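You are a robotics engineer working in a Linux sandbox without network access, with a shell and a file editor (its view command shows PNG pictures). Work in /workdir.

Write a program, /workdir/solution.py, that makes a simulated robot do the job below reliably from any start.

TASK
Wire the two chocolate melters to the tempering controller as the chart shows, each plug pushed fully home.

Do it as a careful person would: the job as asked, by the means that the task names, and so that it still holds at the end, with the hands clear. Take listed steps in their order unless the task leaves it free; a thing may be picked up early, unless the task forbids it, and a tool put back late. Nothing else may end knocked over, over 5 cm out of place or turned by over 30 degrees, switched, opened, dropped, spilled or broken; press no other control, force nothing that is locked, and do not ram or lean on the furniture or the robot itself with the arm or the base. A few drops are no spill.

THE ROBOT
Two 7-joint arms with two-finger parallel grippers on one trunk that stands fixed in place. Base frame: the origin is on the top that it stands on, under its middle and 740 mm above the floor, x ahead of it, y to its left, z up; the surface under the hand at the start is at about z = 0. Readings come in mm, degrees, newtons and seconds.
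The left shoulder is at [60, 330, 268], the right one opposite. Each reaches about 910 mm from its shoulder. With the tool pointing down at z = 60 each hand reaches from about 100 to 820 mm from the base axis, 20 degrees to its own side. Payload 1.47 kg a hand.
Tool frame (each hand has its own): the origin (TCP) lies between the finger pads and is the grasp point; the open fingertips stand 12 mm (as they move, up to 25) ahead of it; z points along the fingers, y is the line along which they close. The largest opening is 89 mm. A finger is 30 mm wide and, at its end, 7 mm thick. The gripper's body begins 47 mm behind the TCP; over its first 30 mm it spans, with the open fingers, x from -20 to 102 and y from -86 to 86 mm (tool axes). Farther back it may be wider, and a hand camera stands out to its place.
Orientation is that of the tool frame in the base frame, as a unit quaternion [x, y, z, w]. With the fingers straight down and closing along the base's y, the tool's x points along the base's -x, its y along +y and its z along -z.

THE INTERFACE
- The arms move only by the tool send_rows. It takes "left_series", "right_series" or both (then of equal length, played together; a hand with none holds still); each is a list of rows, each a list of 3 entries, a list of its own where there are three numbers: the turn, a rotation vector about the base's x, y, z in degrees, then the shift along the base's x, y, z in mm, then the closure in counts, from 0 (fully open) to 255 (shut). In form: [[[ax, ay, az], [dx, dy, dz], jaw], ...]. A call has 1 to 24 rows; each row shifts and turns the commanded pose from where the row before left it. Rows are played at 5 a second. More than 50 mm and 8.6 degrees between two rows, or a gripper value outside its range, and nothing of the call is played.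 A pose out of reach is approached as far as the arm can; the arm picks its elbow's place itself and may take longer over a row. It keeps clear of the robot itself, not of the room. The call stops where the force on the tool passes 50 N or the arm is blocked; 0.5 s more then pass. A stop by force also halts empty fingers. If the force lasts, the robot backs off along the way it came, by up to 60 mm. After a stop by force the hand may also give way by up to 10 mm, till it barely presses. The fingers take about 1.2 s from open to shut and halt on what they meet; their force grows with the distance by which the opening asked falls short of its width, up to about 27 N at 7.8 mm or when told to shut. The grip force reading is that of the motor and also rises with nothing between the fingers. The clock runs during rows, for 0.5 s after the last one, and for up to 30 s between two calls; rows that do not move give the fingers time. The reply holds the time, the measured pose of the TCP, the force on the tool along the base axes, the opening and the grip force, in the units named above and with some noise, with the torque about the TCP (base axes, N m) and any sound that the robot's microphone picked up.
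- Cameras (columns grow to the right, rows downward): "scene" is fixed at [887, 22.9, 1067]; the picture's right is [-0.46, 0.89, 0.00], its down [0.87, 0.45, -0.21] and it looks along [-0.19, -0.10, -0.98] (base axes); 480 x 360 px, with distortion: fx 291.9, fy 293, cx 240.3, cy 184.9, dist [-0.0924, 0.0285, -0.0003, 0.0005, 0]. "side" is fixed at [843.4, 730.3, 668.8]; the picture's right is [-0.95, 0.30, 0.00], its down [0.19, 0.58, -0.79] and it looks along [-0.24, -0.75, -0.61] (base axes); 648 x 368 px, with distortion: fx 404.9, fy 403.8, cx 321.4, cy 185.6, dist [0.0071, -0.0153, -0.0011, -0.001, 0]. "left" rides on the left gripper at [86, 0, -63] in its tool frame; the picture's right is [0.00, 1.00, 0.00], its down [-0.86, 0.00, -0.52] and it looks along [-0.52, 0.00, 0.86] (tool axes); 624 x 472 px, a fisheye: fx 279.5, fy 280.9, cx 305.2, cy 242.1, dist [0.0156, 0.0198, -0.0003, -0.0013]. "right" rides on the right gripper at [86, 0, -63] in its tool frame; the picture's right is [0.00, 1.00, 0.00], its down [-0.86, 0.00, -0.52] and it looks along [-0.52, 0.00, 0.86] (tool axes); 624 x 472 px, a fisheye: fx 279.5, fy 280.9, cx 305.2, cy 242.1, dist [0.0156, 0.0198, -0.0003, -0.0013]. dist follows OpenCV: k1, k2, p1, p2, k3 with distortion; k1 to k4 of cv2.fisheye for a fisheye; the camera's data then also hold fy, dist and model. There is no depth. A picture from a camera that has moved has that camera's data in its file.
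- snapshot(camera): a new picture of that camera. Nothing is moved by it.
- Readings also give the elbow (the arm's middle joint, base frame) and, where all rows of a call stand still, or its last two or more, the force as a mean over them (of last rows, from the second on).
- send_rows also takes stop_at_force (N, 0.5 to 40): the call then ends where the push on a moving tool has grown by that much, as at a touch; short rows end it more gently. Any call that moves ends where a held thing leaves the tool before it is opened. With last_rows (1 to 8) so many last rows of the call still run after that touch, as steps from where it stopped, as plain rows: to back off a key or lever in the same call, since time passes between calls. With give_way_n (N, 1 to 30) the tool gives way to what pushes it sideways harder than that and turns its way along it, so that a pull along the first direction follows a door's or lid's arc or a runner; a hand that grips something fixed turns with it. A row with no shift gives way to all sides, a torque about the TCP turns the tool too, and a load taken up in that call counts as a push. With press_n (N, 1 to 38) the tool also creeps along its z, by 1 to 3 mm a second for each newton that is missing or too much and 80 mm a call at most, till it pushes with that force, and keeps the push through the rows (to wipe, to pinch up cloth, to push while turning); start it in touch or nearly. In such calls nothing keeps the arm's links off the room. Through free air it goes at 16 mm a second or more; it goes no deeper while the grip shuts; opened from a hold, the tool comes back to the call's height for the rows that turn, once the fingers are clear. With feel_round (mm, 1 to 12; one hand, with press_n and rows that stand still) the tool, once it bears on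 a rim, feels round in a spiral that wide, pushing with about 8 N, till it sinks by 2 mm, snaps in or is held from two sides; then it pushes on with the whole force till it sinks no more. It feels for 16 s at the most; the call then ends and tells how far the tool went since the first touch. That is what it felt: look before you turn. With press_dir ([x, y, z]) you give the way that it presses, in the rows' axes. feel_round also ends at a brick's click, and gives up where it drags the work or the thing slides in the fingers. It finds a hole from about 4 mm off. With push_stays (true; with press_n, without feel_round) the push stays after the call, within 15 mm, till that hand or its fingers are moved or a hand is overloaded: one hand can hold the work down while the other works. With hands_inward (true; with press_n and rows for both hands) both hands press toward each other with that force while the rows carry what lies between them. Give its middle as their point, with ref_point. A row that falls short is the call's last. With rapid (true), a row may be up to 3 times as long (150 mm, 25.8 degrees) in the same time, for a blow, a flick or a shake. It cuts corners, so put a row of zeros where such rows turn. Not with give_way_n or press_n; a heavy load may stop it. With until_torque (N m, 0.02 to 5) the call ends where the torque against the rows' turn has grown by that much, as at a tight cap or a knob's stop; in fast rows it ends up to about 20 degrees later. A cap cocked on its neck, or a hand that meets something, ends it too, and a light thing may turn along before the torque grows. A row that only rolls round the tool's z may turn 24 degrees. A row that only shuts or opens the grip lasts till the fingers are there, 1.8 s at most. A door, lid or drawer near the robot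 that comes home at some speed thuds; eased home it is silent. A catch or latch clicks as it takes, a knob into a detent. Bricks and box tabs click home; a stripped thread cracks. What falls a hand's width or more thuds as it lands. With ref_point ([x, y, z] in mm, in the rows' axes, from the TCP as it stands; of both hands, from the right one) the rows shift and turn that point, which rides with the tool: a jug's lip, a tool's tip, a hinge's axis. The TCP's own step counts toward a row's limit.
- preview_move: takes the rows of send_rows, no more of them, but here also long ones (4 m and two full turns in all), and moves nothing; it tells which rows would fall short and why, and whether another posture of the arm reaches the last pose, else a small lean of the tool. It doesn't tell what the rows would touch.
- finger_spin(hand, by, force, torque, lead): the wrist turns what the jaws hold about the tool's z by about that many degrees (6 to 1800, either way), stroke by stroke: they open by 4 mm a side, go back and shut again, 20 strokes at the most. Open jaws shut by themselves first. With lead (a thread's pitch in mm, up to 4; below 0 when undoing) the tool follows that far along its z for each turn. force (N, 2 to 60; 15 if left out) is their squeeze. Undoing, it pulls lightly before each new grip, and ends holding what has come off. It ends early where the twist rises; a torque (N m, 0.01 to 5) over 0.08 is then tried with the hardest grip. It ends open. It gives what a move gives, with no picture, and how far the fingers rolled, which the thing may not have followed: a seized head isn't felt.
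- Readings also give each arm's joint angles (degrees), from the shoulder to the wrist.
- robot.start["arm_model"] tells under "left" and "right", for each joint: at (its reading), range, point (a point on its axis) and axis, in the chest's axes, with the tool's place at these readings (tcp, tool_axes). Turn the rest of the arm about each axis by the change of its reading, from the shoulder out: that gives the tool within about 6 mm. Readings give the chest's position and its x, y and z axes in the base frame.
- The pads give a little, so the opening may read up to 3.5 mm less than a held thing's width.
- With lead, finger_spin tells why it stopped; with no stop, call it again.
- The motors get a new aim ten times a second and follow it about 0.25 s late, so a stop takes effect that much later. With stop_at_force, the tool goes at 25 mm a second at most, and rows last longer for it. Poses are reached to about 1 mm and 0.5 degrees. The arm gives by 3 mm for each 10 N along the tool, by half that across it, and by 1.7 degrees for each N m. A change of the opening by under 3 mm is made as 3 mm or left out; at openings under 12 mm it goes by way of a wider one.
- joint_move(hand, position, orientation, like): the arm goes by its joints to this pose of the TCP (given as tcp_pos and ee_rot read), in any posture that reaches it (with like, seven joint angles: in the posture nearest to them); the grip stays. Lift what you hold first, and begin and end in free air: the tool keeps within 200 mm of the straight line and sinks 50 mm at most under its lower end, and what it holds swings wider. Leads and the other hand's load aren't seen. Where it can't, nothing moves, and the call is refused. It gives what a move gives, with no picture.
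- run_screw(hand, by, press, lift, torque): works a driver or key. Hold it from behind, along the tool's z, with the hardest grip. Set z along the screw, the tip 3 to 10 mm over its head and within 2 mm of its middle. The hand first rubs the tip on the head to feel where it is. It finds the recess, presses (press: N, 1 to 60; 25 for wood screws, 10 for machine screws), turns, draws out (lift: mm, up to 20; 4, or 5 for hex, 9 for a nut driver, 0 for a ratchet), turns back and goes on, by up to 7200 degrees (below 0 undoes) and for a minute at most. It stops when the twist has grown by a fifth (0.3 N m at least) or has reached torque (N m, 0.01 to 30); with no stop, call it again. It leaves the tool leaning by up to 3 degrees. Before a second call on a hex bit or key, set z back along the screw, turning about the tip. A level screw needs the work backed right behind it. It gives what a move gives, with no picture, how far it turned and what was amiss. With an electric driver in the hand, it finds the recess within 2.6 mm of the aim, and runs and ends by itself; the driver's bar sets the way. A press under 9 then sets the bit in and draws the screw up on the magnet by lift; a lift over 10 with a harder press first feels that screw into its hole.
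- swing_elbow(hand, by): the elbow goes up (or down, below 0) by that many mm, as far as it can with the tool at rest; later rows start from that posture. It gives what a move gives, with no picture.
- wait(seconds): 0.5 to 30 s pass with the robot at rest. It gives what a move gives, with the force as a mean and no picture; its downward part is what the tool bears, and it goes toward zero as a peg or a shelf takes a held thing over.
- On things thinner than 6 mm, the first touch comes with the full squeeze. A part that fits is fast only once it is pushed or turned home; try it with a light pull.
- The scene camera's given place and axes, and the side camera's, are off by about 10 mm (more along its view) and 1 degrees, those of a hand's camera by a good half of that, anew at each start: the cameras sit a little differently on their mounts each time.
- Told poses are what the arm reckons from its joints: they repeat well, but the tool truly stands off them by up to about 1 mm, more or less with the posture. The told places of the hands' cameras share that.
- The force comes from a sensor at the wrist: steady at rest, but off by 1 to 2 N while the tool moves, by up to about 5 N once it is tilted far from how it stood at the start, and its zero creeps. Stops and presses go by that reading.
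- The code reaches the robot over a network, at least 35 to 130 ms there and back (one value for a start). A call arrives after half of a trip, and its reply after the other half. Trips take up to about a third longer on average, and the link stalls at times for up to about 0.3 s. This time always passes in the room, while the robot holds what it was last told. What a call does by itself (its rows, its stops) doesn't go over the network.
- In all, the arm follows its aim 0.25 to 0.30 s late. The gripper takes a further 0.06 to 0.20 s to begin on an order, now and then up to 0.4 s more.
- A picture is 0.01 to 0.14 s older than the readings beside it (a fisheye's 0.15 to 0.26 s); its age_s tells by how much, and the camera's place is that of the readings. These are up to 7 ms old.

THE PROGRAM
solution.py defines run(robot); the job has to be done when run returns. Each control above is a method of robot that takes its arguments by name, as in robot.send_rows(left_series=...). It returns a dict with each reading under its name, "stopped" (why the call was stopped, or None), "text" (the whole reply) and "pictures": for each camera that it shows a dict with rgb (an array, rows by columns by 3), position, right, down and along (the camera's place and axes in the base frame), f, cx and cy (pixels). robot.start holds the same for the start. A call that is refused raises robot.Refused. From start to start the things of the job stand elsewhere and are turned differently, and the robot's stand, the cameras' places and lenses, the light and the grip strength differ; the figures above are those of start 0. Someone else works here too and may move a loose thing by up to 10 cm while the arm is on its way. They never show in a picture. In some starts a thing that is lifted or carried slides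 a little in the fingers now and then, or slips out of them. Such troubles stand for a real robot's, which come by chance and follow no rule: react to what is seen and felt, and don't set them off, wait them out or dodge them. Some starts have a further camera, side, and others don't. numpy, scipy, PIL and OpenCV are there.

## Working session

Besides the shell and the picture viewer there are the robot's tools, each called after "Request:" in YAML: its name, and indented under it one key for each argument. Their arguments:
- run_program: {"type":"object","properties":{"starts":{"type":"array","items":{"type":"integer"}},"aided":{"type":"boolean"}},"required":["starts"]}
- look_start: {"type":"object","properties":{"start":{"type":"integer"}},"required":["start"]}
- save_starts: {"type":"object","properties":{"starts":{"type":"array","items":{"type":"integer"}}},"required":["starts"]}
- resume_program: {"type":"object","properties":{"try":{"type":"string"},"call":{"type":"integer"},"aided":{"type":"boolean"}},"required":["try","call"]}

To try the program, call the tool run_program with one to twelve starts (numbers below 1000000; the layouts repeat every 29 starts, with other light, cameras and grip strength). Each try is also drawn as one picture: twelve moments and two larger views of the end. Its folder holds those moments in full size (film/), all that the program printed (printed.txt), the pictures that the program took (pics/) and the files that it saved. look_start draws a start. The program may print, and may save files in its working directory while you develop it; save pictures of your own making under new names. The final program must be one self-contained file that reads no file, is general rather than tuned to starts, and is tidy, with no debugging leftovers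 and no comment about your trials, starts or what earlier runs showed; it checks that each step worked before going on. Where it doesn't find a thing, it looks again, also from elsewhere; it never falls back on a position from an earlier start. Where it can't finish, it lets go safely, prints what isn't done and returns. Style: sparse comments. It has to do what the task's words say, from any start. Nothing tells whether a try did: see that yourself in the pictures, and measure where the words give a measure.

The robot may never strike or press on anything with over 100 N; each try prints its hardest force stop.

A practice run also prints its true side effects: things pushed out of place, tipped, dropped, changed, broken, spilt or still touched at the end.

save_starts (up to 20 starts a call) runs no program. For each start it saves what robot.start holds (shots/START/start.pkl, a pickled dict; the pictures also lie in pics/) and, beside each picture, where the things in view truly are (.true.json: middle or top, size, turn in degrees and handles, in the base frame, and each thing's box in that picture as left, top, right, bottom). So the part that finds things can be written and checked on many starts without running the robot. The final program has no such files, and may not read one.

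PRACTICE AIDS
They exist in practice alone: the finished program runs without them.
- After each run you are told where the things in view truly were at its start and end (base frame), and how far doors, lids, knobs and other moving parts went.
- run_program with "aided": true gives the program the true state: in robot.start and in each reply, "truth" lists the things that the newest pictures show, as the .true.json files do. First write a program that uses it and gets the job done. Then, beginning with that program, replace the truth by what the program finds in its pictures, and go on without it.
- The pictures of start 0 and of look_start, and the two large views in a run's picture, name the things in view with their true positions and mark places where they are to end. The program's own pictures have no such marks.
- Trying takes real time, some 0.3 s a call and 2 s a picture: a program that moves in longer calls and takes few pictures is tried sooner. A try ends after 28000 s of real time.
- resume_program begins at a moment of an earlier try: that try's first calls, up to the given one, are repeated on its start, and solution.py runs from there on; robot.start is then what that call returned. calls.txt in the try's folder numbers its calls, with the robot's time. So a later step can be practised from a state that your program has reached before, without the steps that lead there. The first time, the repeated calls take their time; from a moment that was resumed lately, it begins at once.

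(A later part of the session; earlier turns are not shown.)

```bash
cd /workdir && cat dev/kin.py dev/base.py dev/cam.py dev/mont.py tmp/ring.py; cat solution.py | tail -120
```

```text
import numpy as np, pickle
from scipy.spatial.transform import Rotation as Rot
class Arm:
    def __init__(s,start,h):
        m=start['arm_model'][h]; s.q0=np.radians(m['at']); s.P=np.array(m['point'])+np.array(start['chest position']); s.A=np.array(m['axis']); s.A/=np.linalg.norm(s.A,axis=1)[:,None]
        s.tcp=np.array(m['tcp'])+np.array(start['chest position']); s.R0=np.array(m['tool_axes']).T; s.rng=np.radians(m['range'])
    def fk(s,q):
        R=np.eye(3); t=np.zeros(3); P=[];A=[]
        for i in range(7):
            p=R@s.P[i]+t; a=R@s.A[i]; P.append(p);A.append(a)
            Q=Rot.from_rotvec(a*(q[i]-s.q0[i])).as_matrix()
            R=Q@R; t=Q@(t-p)+p
        return np.array(P),np.array(A),R@s.tcp+t,R@s.R0
    def jac(s,q):
        P,A,p,R=s.fk(q)
        return np.vstack([np.cross(A,p-P).T/1000,A.T]),p,R
    def track(s,q,p1,R1,W=None,n=30):
        _,_,p0,R0=s.fk(q); rv=Rot.from_matrix(R1@R0.T).as_rotvec()
        W=np.ones(7) if W is None else W
        for k in range(1,n+1):
            pt=p0+(p1-p0)*k/n; Rt=Rot.from_rotvec(rv*k/n).as_matrix()@R0
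            for _ in range(2):
                J,p,R=s.jac(q); e=np.r_[(pt-p)/1000,Rot.from_matrix(Rt@R.T).as_rotvec()]
                q=q+W*(np.linalg.pinv(J*W)@e)
        return q
import numpy as np, pickle, cv2
from scipy.spatial.transform import Rotation as Rot
np.set_printoptions(precision=1,suppress=True,linewidth=200)
def Rd(yaw,pitch=0,roll=0): return Rot.from_euler('z',yaw,degrees=True)*Rot.from_euler('y',pitch,degrees=True)*Rot.from_euler('x',180+roll,degrees=True)
class X:
    def __init__(s,robot):
        s.rb=robot; s.r=robot.start; s.log=[]; s.jaw={'left':0,'right':0}
        s.arm={h:Arm(robot.start,h) for h in('left','right')} if 'arm_model' in robot.start else None
    def pose(s,h): return np.array(s.r[h+'_tcp_pos']), Rot.from_quat(s.r[h+'_ee_rot'])
    def show(s,h,tag):
        r=s.r; p,R=s.pose(h)
        print(tag,h,r['time_s'],p,(R*Rd(0).inv()).as_rotvec(degrees=True),'J',np.array(r[h+'_joint angles']).round().astype(int),'F',r[h+'_wrist_force'],'T',r[h+'_torque'],'w',r[h+'_width'],r[h+'_grip_force'],r['stopped'] or '', ' '.join(l for l in r['text'].split('\n') if l.split(':')[0] not in KNOWN and not l.startswith(('left_','right_','left joints','right joints'))))
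    def rows(s,h,rows,tag='rows',**k):
        s.r=s.rb.send_rows(**{h+'_series':rows},**k); s.show(h,tag); s.log.append((tag,s.r)); return s.r
    def go(s,h,p=None,R=None,jaw=None,step=40,tag='go',d=None,**k):
        p0,R0=s.pose(h)
        if jaw is not None: s.jaw[h]=jaw
        rv=np.zeros(3) if R is None else (R*R0.inv()).as_rotvec(degrees=True)
        d=np.array(d,float) if d is not None else np.zeros(3) if p is None else np.array(p)-p0
        n=int(max(1,np.ceil(np.linalg.norm(d)/step),np.ceil(np.linalg.norm(rv)/8.3)))
        return s.rows(h,[[list(rv/n),list(d/n),s.jaw[h]]]*n,tag,**k)
    def solve(s,h,p1,R1,j3):
        a=s.arm[h]; q=np.radians([-20,30,j3,90,0,60,0.] if j3>-90 else [140,-30,j3,90,0,60,0.]); R1=R1.as_matrix(); free=np.array([1,1,0,1,1,1,1.])
        for _ in range(100):
            J,p,R=a.jac(q); J=J*free; e=np.r_[(p1-p)/1000,Rot.from_matrix(R1@R.T).as_rotvec()]
            dq=J.T@np.linalg.solve(J@J.T+1e-5*np.eye(6),e); q=q+dq*min(1,0.3/(np.abs(dq).max()+1e-9))
        return np.degrees(q)
    def jm(s,h,p,R,j3):
        q=s.solve(h,np.array(p,float),R,j3); print('want',q)
        s.r=s.rb.joint_move(hand=h,position=list(map(float,p)),orientation=list(R.as_quat()),like=list(q)); s.show(h,'jm')
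    def snap(s,c,tag=''):
        s.rb.wait(seconds=0.5); r=s.rb.snapshot(camera=c); s.log.append(('snap',dict(r,state=s.r,tag=tag,cam=c))); return r
    def truth(s,name,near):
        T=[t for t in s.rb.snapshot(camera='scene')['truth']['things'] if name in t['name']] if isinstance(s.rb.start.get('truth'),dict) else [t for t in s.rb.snapshot(camera='scene')['truth'] if name in t['name']]
        t=min(T,key=lambda t:np.linalg.norm(np.array(t['centre'][:2])-near)); print('   truth',t['name'],t['centre'],t.get('yaw'),t.get('tilt')); return t
    def save(s): pickle.dump(s.log,open('log.pkl','wb'))
KNOWN=('time_s','chest position','chest axes')
import numpy as np, cv2
def project(pic,X,pos=None,R=None):
    R=np.array([pic['right'],pic['down'],pic['along']]) if R is None else R
    pos=pic['position'] if pos is None else pos
    c=(np.asarray(X,float)-pos)@R.T; d=pic['dist']
    if pic['model']=='fisheye':
        r=np.hypot(c[...,0],c[...,1])+1e-9; th=np.arctan2(r,c[...,2]); t2=th*th
        k=th*(1+t2*(d[0]+t2*(d[1]+t2*(d[2]+t2*d[3]))))/r
        x,y=c[...,0]*k,c[...,1]*k
    else:
        a,b=c[...,0]/c[...,2],c[...,1]/c[...,2]; r2=a*a+b*b; k=1+d[0]*r2+d[1]*r2*r2+d[4]*r2**3
        x=a*k+2*d[2]*a*b+d[3]*(r2+2*a*a); y=b*k+d[2]*(r2+2*b*b)+2*d[3]*a*b
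    return np.stack([pic['f']*x+pic['cx'],pic['fy']*y+pic['cy']],-1)
def rays(pic,uv,R=None):
    R=np.array([pic['right'],pic['down'],pic['along']]) if R is None else R
    uv=np.asarray(uv,float); x=(uv[...,0]-pic['cx'])/pic['f']; y=(uv[...,1]-pic['cy'])/pic['fy']; d=pic['dist']
    if pic['model']=='fisheye':
        rd=np.hypot(x,y)+1e-9; th=rd.copy()
        for _ in range(12):
            t2=th*th; th=rd/(1+t2*(d[0]+t2*(d[1]+t2*(d[2]+t2*d[3]))))
        c=np.stack([x/rd*np.sin(th),y/rd*np.sin(th),np.cos(th)],-1)
    else:
        K=np.array([[pic['f'],0,pic['cx']],[0,pic['fy'],pic['cy']],[0,0,1]])
        n=cv2.undistortPoints(uv.reshape(-1,1,2),K,np.array(d)).reshape(uv.shape)
        c=np.concatenate([n,np.ones(n.shape[:-1]+(1,))],-1); c/=np.linalg.norm(c,axis=-1,keepdims=True)
    return c@R
def warp(pic,o,ex,ey,w,h,res,pos=None,R=None):
    u,v=np.meshgrid(np.arange(w)*res,np.arange(h)*res)
    X=np.asarray(o,float)+u[...,None]*np.asarray(ex,float)+v[...,None]*np.asarray(ey,float)
    m=project(pic,X,pos,R).astype(np.float32)
    return cv2.remap(pic['rgb'],m[...,0],m[...,1],cv2.INTER_CUBIC)
import sys, cv2, numpy as np
def mont(files, out, cols=2, scale=1.0):
    ims=[cv2.imread(f) for f in files]
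    ims=[cv2.resize(i,None,fx=scale,fy=scale,interpolation=cv2.INTER_CUBIC if scale>1 else cv2.INTER_AREA) for i in ims]
    h=max(i.shape[0] for i in ims); w=max(i.shape[1] for i in ims)
    rows=(len(ims)+cols-1)//cols
    M=np.zeros((rows*h,cols*w,3),np.uint8)
    for k,i in enumerate(ims):
        M[(k//cols)*h:(k//cols)*h+i.shape[0],(k%cols)*w:(k%cols)*w+i.shape[1]]=i
    cv2.imwrite(out,M)
if __name__=='__main__':
    mont(sys.argv[4:],sys.argv[1],int(sys.argv[2]),float(sys.argv[3]))
def ring_centre(view, centre, yaw, colour, radius=13.0):
    side, up = heading(yaw + 90), np.array([0, 0, 1.0])
    angles = np.radians(np.arange(0, 360, 6))
    dirs = np.c_[np.cos(angles), np.sin(angles)]
    radii = np.arange(4, 22, 0.25)
    for _ in range(3):
        flat = dirs[:, None] * radii[:, None]
        rgb, seen = view.sample(centre + flat[..., :1] * side + flat[..., 1:] * up)
        inner = np.median(rgb[:, (radii > 6) & (radii < 10)].reshape(-1, 3), 0)
        outer = np.median(rgb[:, (radii > 16) & (radii < 19)].reshape(-1, 3), 0)
        if tint(inner, colour) < 0.25: return None
        axis = inner - outer
        share = (rgb - outer) @ axis / (axis @ axis)
        off = np.linalg.norm(rgb - outer - share[..., None] * axis, axis=-1) / np.linalg.norm(axis)
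        edge = []
        for d, s, o, ok in zip(dirs, share, off, seen):
            hits = np.nonzero((s[:-1] >= 0.5) & (s[1:] < 0.5))[0]
            hits = hits[(hits >= 10) & (hits < len(radii) - 12)]
            if len(hits):
                i = hits[0]
                if ok[i + 10] and abs(s[i - 10] - 1) < 0.3 and abs(s[i + 10]) < 0.25 and max(o[i - 10], o[i + 10]) < 0.25:
                    edge.append(d * (radii[i] + 0.25 * (s[i] - 0.5) / (s[i] - s[i + 1])))
        if len(edge) < 20: return None
        edge = np.array(edge)
        fit = least_squares(lambda x: np.linalg.norm(edge - x[:2], axis=1) - x[2], [0, 0, radius], loss="cauchy", f_scale=0.4)
        centre = centre + fit.x[0] * side + fit.x[1] * up
    return centre, fit.x[2], len(edge), np.median(np.abs(fit.fun))
import numpy as np, pickle
from scipy.spatial.transform import Rotation as Rot
class Arm:
    def __init__(s,start,h):
        m=start['arm_model'][h]; s.q0=np.radians(m['at']); s.P=np.array(m['point'])+np.array(start['chest position']); s.A=np.array(m['axis']); s.A/=np.linalg.norm(s.A,axis=1)[:,None]
        s.tcp=np.array(m['tcp'])+np.array(start['chest position']); s.R0=np.array(m['tool_axes']).T; s.rng=np.radians(m['range'])
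    def fk(s,q):
        R=np.eye(3); t=np.zeros(3); P=[];A=[]
        for i in range(7):
            p=R@s.P[i]+t; a=R@s.A[i]; P.append(p);A.append(a)
            Q=Rot.from_rotvec(a*(q[i]-s.q0[i])).as_matrix()
            R=Q@R; t=Q@(t-p)+p
        return np.array(P),np.array(A),R@s.tcp+t,R@s.R0
    def jac(s,q):
        P,A,p,R=s.fk(q)
        return np.vstack([np.cross(A,p-P).T/1000,A.T]),p,R
    def track(s,q,p1,R1,W=None,n=30):
        _,_,p0,R0=s.fk(q); rv=Rot.from_matrix(R1@R0.T).as_rotvec()
        W=np.ones(7) if W is None else W
        for k in range(1,n+1):
            pt=p0+(p1-p0)*k/n; Rt=Rot.from_rotvec(rv*k/n).as_matrix()@R0
            for _ in range(2):
                J,p,R=s.jac(q); e=np.r_[(pt-p)/1000,Rot.from_matrix(Rt@R.T).as_rotvec()]
                q=q+W*(np.linalg.pinv(J*W)@e)
        return q
import numpy as np, pickle, cv2
from scipy.spatial.transform import Rotation as Rot
np.set_printoptions(precision=1,suppress=True,linewidth=200)
def Rd(yaw,pitch=0,roll=0): return Rot.from_euler('z',yaw,degrees=True)*Rot.from_euler('y',pitch,degrees=True)*Rot.from_euler('x',180+roll,degrees=True)
class X:
    def __init__(s,robot):
        s.rb=robot; s.r=robot.start; s.log=[]; s.jaw={'left':0,'right':0}
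        s.arm={h:Arm(robot.start,h) for h in('left','right')} if 'arm_model' in robot.start else None
    def pose(s,h): return np.array(s.r[h+'_tcp_pos']), Rot.from_quat(s.r[h+'_ee_rot'])
    def show(s,h,tag):
        r=s.r; p,R=s.pose(h)
        print(tag,h,r['time_s'],p,(R*Rd(0).inv()).as_rotvec(degrees=True),'J',np.array(r[h+'_joint angles']).round().astype(int),'F',r[h+'_wrist_force'],'T',r[h+'_torque'],'w',r[h+'_width'],r[h+'_grip_force'],r['stopped'] or '', ' '.join(l for l in r['text'].split('\n') if l.split(':')[0] not in KNOWN and not l.startswith(('left_','right_','left joints','right joints'))))
    def rows(s,h,rows,tag='rows',**k):
        s.r=s.rb.send_rows(**{h+'_series':rows},**k); s.show(h,tag); s.log.append((tag,s.r)); return s.r
    def go(s,h,p=None,R=None,jaw=None,step=40,tag='go',d=None,**k):
        p0,R0=s.pose(h)
        if jaw is not None: s.jaw[h]=jaw
        rv=np.zeros(3) if R is None else (R*R0.inv()).as_rotvec(degrees=True)
        d=np.array(d,float) if d is not None else np.zeros(3) if p is None else np.array(p)-p0
        n=int(max(1,np.ceil(np.linalg.norm(d)/step),np.ceil(np.linalg.norm(rv)/8.3)))
        return s.rows(h,[[list(rv/n),list(d/n),s.jaw[h]]]*n,tag,**k)
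    def solve(s,h,p1,R1,j3):
        a=s.arm[h]; q=np.radians([-20,30,j3,90,0,60,0.] if j3>-90 else [140,-30,j3,90,0,60,0.]); R1=R1.as_matrix(); free=np.array([1,1,0,1,1,1,1.])
        for _ in range(100):
            J,p,R=a.jac(q); J=J*free; e=np.r_[(p1-p)/1000,Rot.from_matrix(R1@R.T).as_rotvec()]
            dq=J.T@np.linalg.solve(J@J.T+1e-5*np.eye(6),e); q=q+dq*min(1,0.3/(np.abs(dq).max()+1e-9))
        return np.degrees(q)
    def jm(s,h,p,R,j3):
        q=s.solve(h,np.array(p,float),R,j3); print('want',q)
        s.r=s.rb.joint_move(hand=h,position=list(map(float,p)),orientation=list(R.as_quat()),like=list(q)); s.show(h,'jm')
    def snap(s,c,tag=''):
        s.rb.wait(seconds=0.5); r=s.rb.snapshot(camera=c); s.log.append(('snap',dict(r,state=s.r,tag=tag,cam=c))); return r
    def truth(s,name,near):
        T=[t for t in s.rb.snapshot(camera='scene')['truth']['things'] if name in t['name']] if isinstance(s.rb.start.get('truth'),dict) else [t for t in s.rb.snapshot(camera='scene')['truth'] if name in t['name']]
        t=min(T,key=lambda t:np.linalg.norm(np.array(t['centre'][:2])-near)); print('   truth',t['name'],t['centre'],t.get('yaw'),t.get('tilt')); return t
    def save(s): pickle.dump(s.log,open('log.pkl','wb'))
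KNOWN=('time_s','chest position','chest axes')
def hd(y): return np.array([np.cos(np.radians(y)),np.sin(np.radians(y)),0])
def run(robot):
    x=X(robot); x.show=lambda *a:None
    h='right' if robot.start['left_width']>20 else 'left'
    if h=='right': S=np.array([514.7,-248.8,64.6]); yaw=-2; touch=27.2
    else: S=np.array([504.6,50.2,65.5]); yaw=1; touch=32
    n=hd(yaw); side=hd(yaw+90); up=np.array([0,0,1.]); Z=[[0,0,0],[0,0,0],255]
    x.jaw[h]=255; cmd=x.pose(h)[0]
    def to(p,extra=0):
        nonlocal cmd
        r=x.rows(h,[[[0,0,0],list(p-cmd),255]]+[Z]*extra); cmd=p
        if r['stopped']: print('STOP',r['stopped'])
        return r
    for oy,oz in((0,0),(1.5,0),(2.5,0),(3.5,0),(-1.5,0),(-2.5,0),(-3.5,0),(0,1.5),(0,2.5),(0,3.5),(0,-1.5),(0,-2.5),(0,-3.5)):
        P=S+side*oy+up*oz; r=to(P+n*(touch+3),2); cmd=cmd; F0=np.array(r[h+'_wrist_force'])
        e=x.pose(h)[0]-cmd; out=[]
        for k in range(6):
            r=to(P+n*(touch+1-1.5*k),2); F=np.array(r[h+'_wrist_force'])-F0; p=x.pose(h)[0]-S
            out.append('%.1f(%.1f,%.1f) F%.1f,%.1f,%.1f'%(touch-p@n,p@side,p[2],F@n,F@side,F[2]))
            if F@n>6: break
        print((oy,oz),' | '.join(out[1:]))
        to(P+n*(touch+4))
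    x.truth('melter',S[:2]); x.truth('controller',S[:2]); print(x.pose(h)[0]); x.truth('plug',S[:2])
```

```bash
cd /workdir && ls runs/005_start0 runs/005_start0/film | head -40; cat runs/005_start0/calls.txt | sed -n 1,130p | cut -c1-160; cat shots/0/pics/000_scene.true.json | head -c 3000
```

```text
runs/005_start0:
calls.txt
film
film.png
log.pkl
pics
printed.txt
solution.py

runs/005_start0/film:
00_0s.png
01_11s.png
02_22s.png
03_33s.png
04_49s.png
05_55s.png
06_71s.png
07_83s.png
08_95s.png
09_106s.png
10_126s.png
11_137s.png
1 1.6 s send_rows
2 5.6 s joint_move
3 7.1 s send_rows
4 11.2 s joint_move
5 11.2 s snapshot
6 13.3 s send_rows
7 14.3 s wait
8 14.4 s snapshot
9 15.4 s send_rows
10 16.6 s send_rows
11 18.1 s send_rows
12 19.2 s wait
13 19.2 s snapshot
14 20.6 s send_rows
15 21.7 s wait
16 21.7 s snapshot
17 23.7 s send_rows
18 24.8 s wait
19 24.8 s snapshot
20 25.6 s send_rows
21 26.7 s wait
22 26.7 s snapshot
23 27.9 s send_rows
24 29.1 s send_rows
25 30.3 s send_rows
26 31.4 s send_rows
27 32.6 s send_rows
28 33.8 s send_rows
29 35.0 s send_rows
30 36.1 s send_rows
31 37.3 s send_rows
32 38.5 s send_rows
33 39.6 s send_rows
34 40.8 s send_rows
35 42.0 s send_rows
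36 43.0 s wait
37 43.1 s snapshot
38 44.1 s wait
39 44.2 s snapshot
40 45.0 s send_rows
41 46.8 s send_rows
42 47.8 s send_rows
43 48.8 s wait
44 48.9 s snapshot
45 48.9 s snapshot
46 49.9 s send_rows
47 50.0 s snapshot
48 51.9 s send_rows
49 53.0 s wait
50 53.0 s snapshot
51 54.0 s send_rows
52 55.2 s send_rows
53 56.8 s send_rows
54 57.8 s wait
55 57.9 s snapshot
56 59.2 s send_rows
57 60.3 s wait
58 60.4 s snapshot
59 62.4 s send_rows
60 63.4 s wait
61 63.5 s snapshot
62 64.2 s send_rows
63 65.3 s wait
64 65.3 s snapshot
65 66.5 s send_rows
66 67.7 s send_rows
67 68.9 s send_rows
68 70.1 s send_rows
69 71.2 s send_rows
70 72.4 s send_rows
71 73.6 s send_rows
72 74.8 s send_rows
73 75.9 s send_rows
74 77.1 s send_rows
75 78.3 s send_rows
76 79.5 s send_rows
77 80.6 s send_rows
78 81.7 s wait
79 81.7 s snapshot
80 82.8 s wait
81 82.8 s snapshot
82 83.6 s send_rows
83 85.4 s send_rows
84 86.4 s send_rows
85 87.5 s wait
86 87.5 s snapshot
87 87.6 s snapshot
88 88.5 s send_rows
89 90.1 s send_rows
90 90.2 s snapshot
91 92.2 s send_rows
92 93.2 s wait
93 93.3 s snapshot
94 94.3 s send_rows
95 95.4 s send_rows
96 97.0 s send_rows
97 98.1 s wait
98 98.1 s snapshot
99 99.5 s send_rows
100 100.6 s wait
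101 100.6 s snapshot
102 103.0 s send_rows
103 104.0 s wait
104 104.1 s snapshot
105 104.9 s send_rows
106 105.9 s wait
107 106.0 s snapshot
108 107.2 s send_rows
109 108.3 s send_rows
110 109.5 s send_rows
111 110.7 s send_rows
112 111.9 s send_rows
113 113.0 s send_rows
114 114.2 s send_rows
115 115.4 s send_rows
116 116.6 s send_rows
117 117.7 s send_rows
118 118.9 s send_rows
119 120.1 s send_rows
120 121.2 s send_rows
121 122.4 s send_rows
122 123.6 s send_rows
123 124.8 s send_rows
124 125.8 s wait
125 125.9 s snapshot
126 126.9 s wait
127 127.0 s snapshot
128 127.8 s send_rows
129 129.6 s send_rows
130 130.5 s send_rows
{"time_s": 0.0, "things": [{"name": "red heater lead", "centre": [738.0, 3.0, 4.0], "corners": [[646.0, 80.0, 7.0], [643.0, -70.0, 7.0], [789.0, -45.0, 2.0], [787.0, 53.0, 5.0]], "top_z": 7.0, "box": [234, 175, 285, 227]}, {"name": "red plug", "centre": [621.0, -69.0, 8.0], "size": [15.0, 15.0, 48.0], "yaw": 89.0, "tilt": 90, "foot_top_z": [0.0, 15.0], "box": [248, 164, 255, 176]}, {"name": "red plug", "centre": [625.0, 81.0, 7.0], "size": [15.0, 15.0, 48.0], "yaw": 88.0, "tilt": 90, "foot_top_z": [-1.0, 16.0], "box": [284, 184, 292, 195]}, {"name": "yellow probe lead", "centre": [738.0, 279.0, 2.0], "corners": [[645.0, 354.0, 6.0], [645.0, 204.0, 6.0], [780.0, 222.0, 2.0], [776.0, 339.0, 2.0]], "top_z": 6.0, "box": [303, 210, 353, 262]}, {"name": "yellow plug", "centre": [621.0, 204.0, 6.0], "size": [12.0, 12.0, 52.0], "yaw": 90.0, "tilt": 90, "foot_top_z": [0.0, 13.0], "box": [315, 197, 322, 210]}, {"name": "yellow plug", "centre": [621.0, 354.0, 6.0], "size": [12.0, 12.0, 52.0], "yaw": 90.0, "tilt": 90, "foot_top_z": [0.0, 13.0], "box": [352, 216, 359, 230]}, {"name": "red heater lead", "centre": [696.0, -301.0, 3.0], "corners": [[602.0, -227.0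, 7.0], [603.0, -377.0, 7.0], [744.0, -351.0, 2.0], [743.0, -248.0, 2.0]], "top_z": 7.0, "box": [168, 130, 217, 178]}, {"name": "red plug", "centre": [582.0, -377.0, 8.0], "size": [15.0, 15.0, 48.0], "yaw": 91.0, "tilt": 90, "foot_top_z": [0.0, 15.0], "box": [181, 120, 188, 130]}, {"name": "red plug", "centre": [580.0, -227.0, 8.0], "size": [15.0, 15.0, 48.0], "yaw": 91.0, "tilt": 90, "foot_top_z": [0.0, 15.0], "box": [216, 136, 223, 148]}, {"name": "yellow probe lead", "centre": [693.0, 71.0, 2.0], "corners": [[595.0, 140.0, 6.0], [605.0, -10.0, 6.0], [739.0, 16.0, 2.0], [727.0, 132.0, 2.0]], "top_z": 6.0, "box": [256, 174, 306, 223]}, {"name": "yellow plug", "centre": [581.0, -11.0, 6.0], "size": [12.0, 12.0, 52.0], "yaw": 94.0, "tilt": 90, "foot_top_z": [0.0, 13.0], "box": [268, 162, 274, 174]}, {"name": "yellow plug", "centre": [571.0, 138.0, 6.0], "size": [12.0, 12.0, 52.0], "yaw": 94.0, "tilt": 90, "foot_top_z": [0.0, 13.0], "box": [305, 178, 311, 190]}, {"name": "wiring chart", "centre": [235.0, 20.0, 190.0], "size": [420.0, 142.0, 379.0], "yaw": 90.0, "tilt": 0, "foot_top_z": [0.0, 379.0], "box": [266, -7, 396, 124]}, {"name": "brown melter", "centre": [434.0, -258.0, 65.0], "size": [190.0, 160.0, 129.0], "yaw": 88.0, "tilt": 0, "foot_top_z": [0.0, 129.0], "box": [196, 66, 263, 135]}, {"name": "tempering controller", "centre": [436.0, -29.0, 52.0], "size": [220.0, 140.0, 103.0], "yaw": 91.0, "tilt": 0, "foot_top_z": [0.0, 103.0], "box": [250, 94, 323, 161]}, {"name": "cream melter", "centre": [420.0, 210.0, 65.0], "size": [190.0, 160.0, 129.0], "yaw": 90.0, "tilt": 0, "foot_top_z": [0.0, 129.0], "box": [310, 118, 385, 188]}]}
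```

View /workdir/start0/pics/000_side.png

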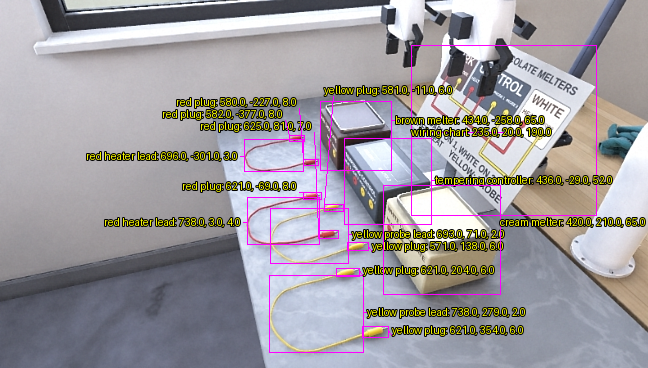

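View /workdir/start0/pics/000_scene.png

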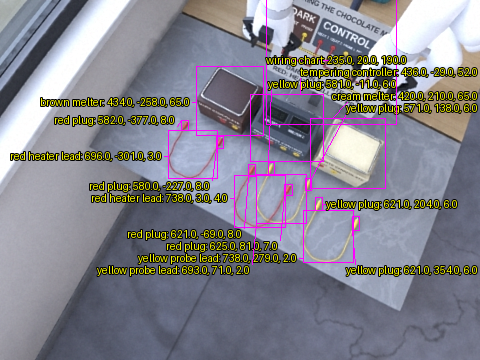

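```bash
cd /workdir && cat > dev/layouts.py <<'E'
import json,glob,pickle,numpy as np
def things(n):
    out=[]
    for f in sorted(glob.glob(f'/workdir/shots/{n}/pics/*.true.json')):
        for t in json.load(open(f))['things']:
            if not any(t['name']==o['name'] and np.linalg.norm(np.array(t['centre'])-o['centre'])<2 for o in out): out.append(t)
    return out
def start(n): return pickle.load(open(f'/workdir/shots/{n}/start.pkl','rb'))
if __name__=='__main__':
    for n in range(29):
        T=things(n); s=start(n)
        g=lambda k:[t for t in T if k in t['name']]
        f=lambda t:'(%d,%d,%d)'%(t['centre'][0],t['centre'][1],(t['yaw']-90+90)%180-90)
        print(n,'chart',*map(f,g('chart')),'D',*map(f,g('brown')),'C',*map(f,g('controller')),'W',*map(f,g('cream')),'| L',np.round(s['left_tcp_pos']),'R',np.round(s['right_tcp_pos']),list(s['pictures']))
        for l in g('lead'):
            c=np.array(l['corners'])[:2,:2]
            col=l['name'].split()[0]
            ps=[min(g(col+' plug'),key=lambda t:np.linalg.norm(t['centre'][:2]-k)) for k in c]
            print('      ',col[0],*map(f,ps),end='')
        print('  others',sorted({t['name'] for t in T if not any(k in t['name'] for k in('plug','lead','melter','controller','chart'))}))
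E
python3 dev/layouts.py
```

```text
0 chart (235,20,0) D (434,-258,-2) C (436,-29,1) W (420,210,0) | L [367. 136. 382.] R [ 356. -163.  326.] ['scene', 'right', 'left', 'side']
       r (625,81,-2) (621,-69,-1)       y (621,354,0) (621,204,0)       r (580,-227,1) (582,-377,1)       y (571,138,4) (581,-11,4)  others []
1 chart (245,34,-2) D (420,-260,0) C (411,-23,-1) W (434,203,1) | L [377. 107. 344.] R [ 410. -216.  319.] ['scene', 'right', 'left', 'side']
       r (591,-185,-11) (591,-185,-11)       y (676,336,22) (731,199,22)       r (541,-435,-15) (541,-435,-15)       y (539,-89,-28) (539,-89,-28)  others []
2 chart (274,-125,-2) D (485,-268,10) C (480,-25,0) W (475,225,-5) | L [364. 144. 356.] R [ 360. -155.  331.] ['scene', 'right', 'left', 'side']
       r (656,-42,27) (732,-172,31)       y (655,207,-20) (655,207,-20)       r (631,-301,-2) (732,-172,31)       y (623,160,1) (630,10,4)  others []
3 chart (279,-163,-4) D (474,-355,-5) C (476,-124,5) W (470,110,0) | L [386.  67. 330.] R [ 403. -226.  286.] ['scene', 'right', 'left', 'side']
       r (624,-27,6) (643,-176,7)       y (567,262,35) (654,140,35)       r (613,-397,15) (652,-542,15)       y (658,-62,-5) (658,-62,-5)  others []
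4 chart (238,118,0) D (431,-174,6) C (430,75,0) W (420,310,0) | L [403. 228. 292.] R [384. -76. 387.] ['scene', 'right', 'left', 'side']
       r (561,-84,-21) (609,-156,30)       y (553,194,-24) (645,121,15)       r (609,-156,30) (675,-290,28)       y (604,266,15) (645,121,15)  others []
5 chart (231,13,3) D (431,-280,9) C (449,-37,5) W (438,206,4) | L [356. 164. 352.] R [ 365. -142.  372.] ['scene', 'right', 'left', 'side']
       r (587,-95,31) (665,-223,31)       y (578,231,-20) (588,136,19)       r (514,-422,-29) (514,-422,-29)       y (588,136,19) (607,-14,12)  others []
6 chart (252,-18,1) D (444,-250,-3) C (436,-19,0) W (433,217,-7) | L [418. 198. 288.] R [ 368. -133.  383.] ['scene', 'right', 'left', 'side']
       r (650,-54,0) (649,-204,0)       y (551,390,10) (577,243,10)       r (513,-445,-24) (513,-445,-24)       y (552,-45,-8) (552,-45,-8)  others []
7 chart (229,-26,-2) D (425,-261,4) C (441,-15,2) W (442,226,-12) | L [362. 150. 370.] R [ 360. -155.  392.] ['scene', 'right', 'left', 'side']
       r (610,-203,-22) (610,-203,-22)       y (606,248,-31) (597,148,18)       r (559,-297,26) (624,-432,26)       y (597,148,18) (634,4,19)  others []
8 chart (291,-15,4) D (484,-303,5) C (480,-75,0) W (493,156,-3) | L [377. 107. 300.] R [ 398. -237.  334.] ['scene', 'right', 'left', 'side']
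       r (679,-158,-9) (679,-158,-9)       y (636,349,6) (651,200,6)       r (649,-230,-1) (647,-380,-1)       y (666,64,32) (723,-96,34)  others []
9 chart (243,88,0) D (441,-163,5) C (434,79,3) W (417,316,-1) | L [380. 264. 381.] R [384. -74. 334.] ['scene', 'right', 'left', 'side']
       r (561,62,22) (618,-77,22)       y (626,190,-12) (642,247,-5)       r (588,-132,8) (609,-281,8)       y (629,98,-5) (629,98,-5)  others []
10 chart (245,23,3) D (424,-210,1) C (439,20,6) W (454,279,-11) | L [363. 146. 358.] R [ 375. -111.  368.] ['scene', 'right', 'left', 'side']
       r (611,-176,-2) (645,-235,11)       y (633,415,8) (654,267,8)       r (645,-235,11) (673,-382,11)       y (607,218,22) (664,79,22)  others []
11 chart (234,46,2) D (420,-260,0) C (445,-31,5) W (445,202,2) | L [374. 115. 316.] R [ 341. -193.  382.] ['scene', 'right', 'left', 'side']
       r (567,-179,-27) (747,-248,-35)       y (587,315,38) (679,196,38)       r (661,-370,-35) (661,-370,-35)       y (578,216,12) (609,70,12)  others []
12 chart (242,-63,0) D (432,-266,5) C (413,-29,3) W (457,209,-8) | L [351. 174. 385.] R [ 410. -214.  310.] ['scene', 'right', 'left', 'side']
       r (562,-94,29) (648,-216,32)       y (706,239,7) (724,93,8)       r (634,-154,13) (672,-299,15)       y (596,8,-10) (724,93,8)  others []
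13 chart (249,-33,0) D (432,-267,3) C (459,-36,0) W (459,206,1) | L [421. 192. 290.] R [ 429. -173.  295.] ['scene', 'right', 'left', 'side']
       r (666,-114,0) (666,-114,0)       y (618,243,-4) (618,243,-4)       r (582,-187,16) (623,-331,16)       y (632,134,16) (673,-11,13)  others []
14 chart (256,-28,2) D (455,-211,-2) C (431,18,3) W (442,256,6) | L [439. 229. 294.] R [ 367. -135.  336.] ['scene', 'right', 'left', 'side']
       r (609,127,16) (650,-17,16)       y (681,159,-35) (681,159,-35)       r (568,-390,-16) (568,-390,-16)       y (599,69,-16) (681,159,-35)  others []
15 chart (237,50,-3) D (444,-162,5) C (455,69,2) W (438,310,-2) | L [355. 166. 369.] R [ 377. -105.  374.] ['scene', 'right', 'left', 'side']
       r (612,46,29) (685,-84,29)       y (570,458,16) (611,314,16)       r (652,-147,7) (669,-296,7)       y (602,135,-1) (600,-15,-1)  others []
16 chart (235,-92,1) D (450,-257,-6) C (430,-25,0) W (434,229,-7) | L [377. 108. 335.] R [ 364. -143.  328.] ['scene', 'right', 'left', 'side']
       r (564,74,15) (604,-71,15)       y (621,325,28) (692,193,28)       r (614,-165,26) (681,-299,26)       y (619,127,14) (656,-18,14)  others []
17 chart (289,32,4) D (478,-203,4) C (481,32,4) W (506,270,-9) | L [353. 169. 335.] R [ 353. -169.  353.] ['scene', 'right', 'left', 'side']
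       r (637,-6,17) (681,-148,19)       y (677,287,30) (751,156,30)       r (609,-249,-4) (681,-148,19)       y (642,202,6) (657,53,6)  others []
18 chart (229,88,-2) D (430,-264,-3) C (456,-31,-4) W (434,202,-3) | L [363. 147. 322.] R [ 338. -198.  392.] ['scene', 'right', 'left', 'side']
       r (594,-72,15) (634,-217,15)       y (671,244,13) (704,99,13)       r (516,-454,-34) (516,-454,-34)       y (639,153,7) (658,4,7)  others []
19 chart (232,-65,3) D (423,-317,0) C (427,-80,-1) W (428,159,-2) | L [378. 103. 369.] R [ 412. -210.  307.] ['scene', 'right', 'left', 'side']
       r (647,-10,2) (653,-160,3)       y (555,299,10) (580,151,10)       r (626,-286,37) (716,-406,37)       y (555,-68,-19) (555,-68,-19)  others []
20 chart (174,5,37) D (504,-252,-17) C (485,-21,1) W | L [362. 592. 327.] R [ 357. -163.  384.] ['scene', 'right', 'left', 'side']
       r (670,-58,0) (669,-208,0)       y (692,317,38) (784,199,38)       r (646,-271,1) (649,-421,1)       y (683,-17,-11) (683,-17,-11)  others []
21 chart (280,2,0) D C (483,-72,-5) W (470,160,0) | L [382.  84. 349.] R [ 323. -632.  312.] ['scene', 'right', 'left', 'side']
       r (631,-101,19) (679,-243,19)       y (674,171,-17) (674,171,-17)       r (709,-435,-20) (709,-435,-20)       y (617,90,35) (703,-32,35)  others []
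22 chart (232,18,2) D (419,-155,0) C (448,91,-6) W (448,334,-13) | L [402. 281. 343.] R [384. -78. 343.] ['scene', 'right', 'left', 'side']
       r (586,-109,-20) (586,-109,-20)       y (670,440,20) (721,301,20)       r (475,-366,-29) (475,-366,-29)       y (593,241,24) (654,105,24)  others []
23 chart (245,67,1) D (447,-259,-4) C (447,-25,-2) W (449,207,-2) | L [369. 132. 341.] R [ 413. -210.  288.] ['scene', 'right', 'left', 'side']
       r (604,-227,-9) (666,-280,7)       y (677,365,-2) (673,217,-2)       r (651,-132,10) (666,-280,7)       y (624,145,4) (635,-4,4)  others []
24 chart (235,-125,-2) D (425,-262,-4) C (449,-27,-5) W (435,218,-9) | L [376. 110. 301.] R [ 430. -172.  295.] ['scene', 'right', 'left', 'side']
       r (621,-215,-10) (621,-215,-10)       y (595,368,9) (619,220,9)       r (558,-405,-9) (558,-405,-9)       y (583,0,-15) (583,0,-15)  others []
25 chart (242,27,2) D (429,-156,8) C (430,75,0) W (442,321,-13) | L [420. 196. 285.] R [379. -97. 290.] ['scene', 'right', 'left', 'side']
       r (553,8,-11) (650,-63,38)       y (586,485,2) (591,336,2)       r (650,-63,38) (741,-182,38)       y (597,212,1) (599,62,1)  others []
26 chart (227,-92,0) D (419,-314,1) C (450,-72,1) W (426,168,-6) | L [379.  97. 367.] R [ 329. -213.  381.] ['scene', 'right', 'left', 'side']
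       r (626,-89,28) (698,-221,29)       y (580,325,8) (600,176,8)       r (588,-223,16) (629,-367,16)       y (617,128,3) (624,-22,3)  others []
27 chart (234,-8,1) D (420,-260,0) C (439,-27,-1) W (461,200,1) | L [351. 174. 357.] R [ 365. -140.  389.] ['scene', 'right', 'left', 'side']
       r (612,-224,-9) (723,-247,-35)       y (616,198,-23) (616,198,-23)       r (637,-370,-35) (637,-370,-35)       y (594,138,19) (643,-4,19)  others []
28 chart (251,-38,0) D (435,-263,2) C (420,-27,1) W (431,207,6) | L [435. 158. 300.] R [ 350. -176.  370.] ['scene', 'right', 'left', 'side']
       r (618,-69,4) (623,-219,3)       y (628,198,-13) (658,104,-32)       r (608,-160,42) (709,-267,46)       y (578,-22,-32) (578,-22,-32)  others []
```

```bash
cd /workdir && ls runs/004_start0/pics runs/003_start0/pics | head -60; grep -n "want\|^jm" runs/005_start0/printed.txt | cut -c1-220; rm -f tmp/m.png; python3 dev/mont.py tmp/m.png 2 1.3 shots/0/pics/000_right.png shots/0/pics/000_left.png shots/3/pics/000_right.png shots/20/pics/000_right.png
```

```text
runs/003_start0/pics:
000_left.json
000_left.png
000_right.json
000_right.png
000_scene.json
000_scene.png
000_side.json
000_side.png
006_right.json
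006_right.png
012_left.json
012_left.png
013_side.json
013_side.png
016_right.json
016_right.png
019_right.json
019_right.png
020_side.json
020_side.png
024_right.json
024_right.png
025_side.json
025_side.png
028_right.json
028_right.png
031_right.json
031_right.png
032_left.json
032_left.png
035_right.json
035_right.png
039_left.json
039_left.png
040_side.json
040_side.png
043_left.json
043_left.png

runs/004_start0/pics:
000_left.json
000_left.png
000_right.json
000_right.png
000_scene.json
000_scene.png
000_side.json
000_side.png
008_right.json
008_right.png
010_right.json
010_right.png
012_right.json
012_right.png
015_right.json
015_right.png
017_right.json
017_right.png
019_right.json
2:want [ 137.5   -5.7 -135.    95.3   -4.    80.7    3.1]
3:jm right 5.6 [ 560.  -330.   329.6] [-0.1  0.1 -0.1] J [ 130   -7 -126   95   -6   81    4] F [-0.2, 0.1, -0.2] T [0.0, -0.03, -0.01] w 88.8 0.1  
5:want [ 137.5   -5.7 -135.    95.3   -4.1   80.7    3. ]
6:jm left 11.2 [560.1 330.  329.9] [-0.1 -0.1  0. ] J [ 128   -7 -124   95   -6   81    4] F [0.3, -0.1, -0.3] T [0.03, 0.05, 0.0] w 88.8 0.1  
```

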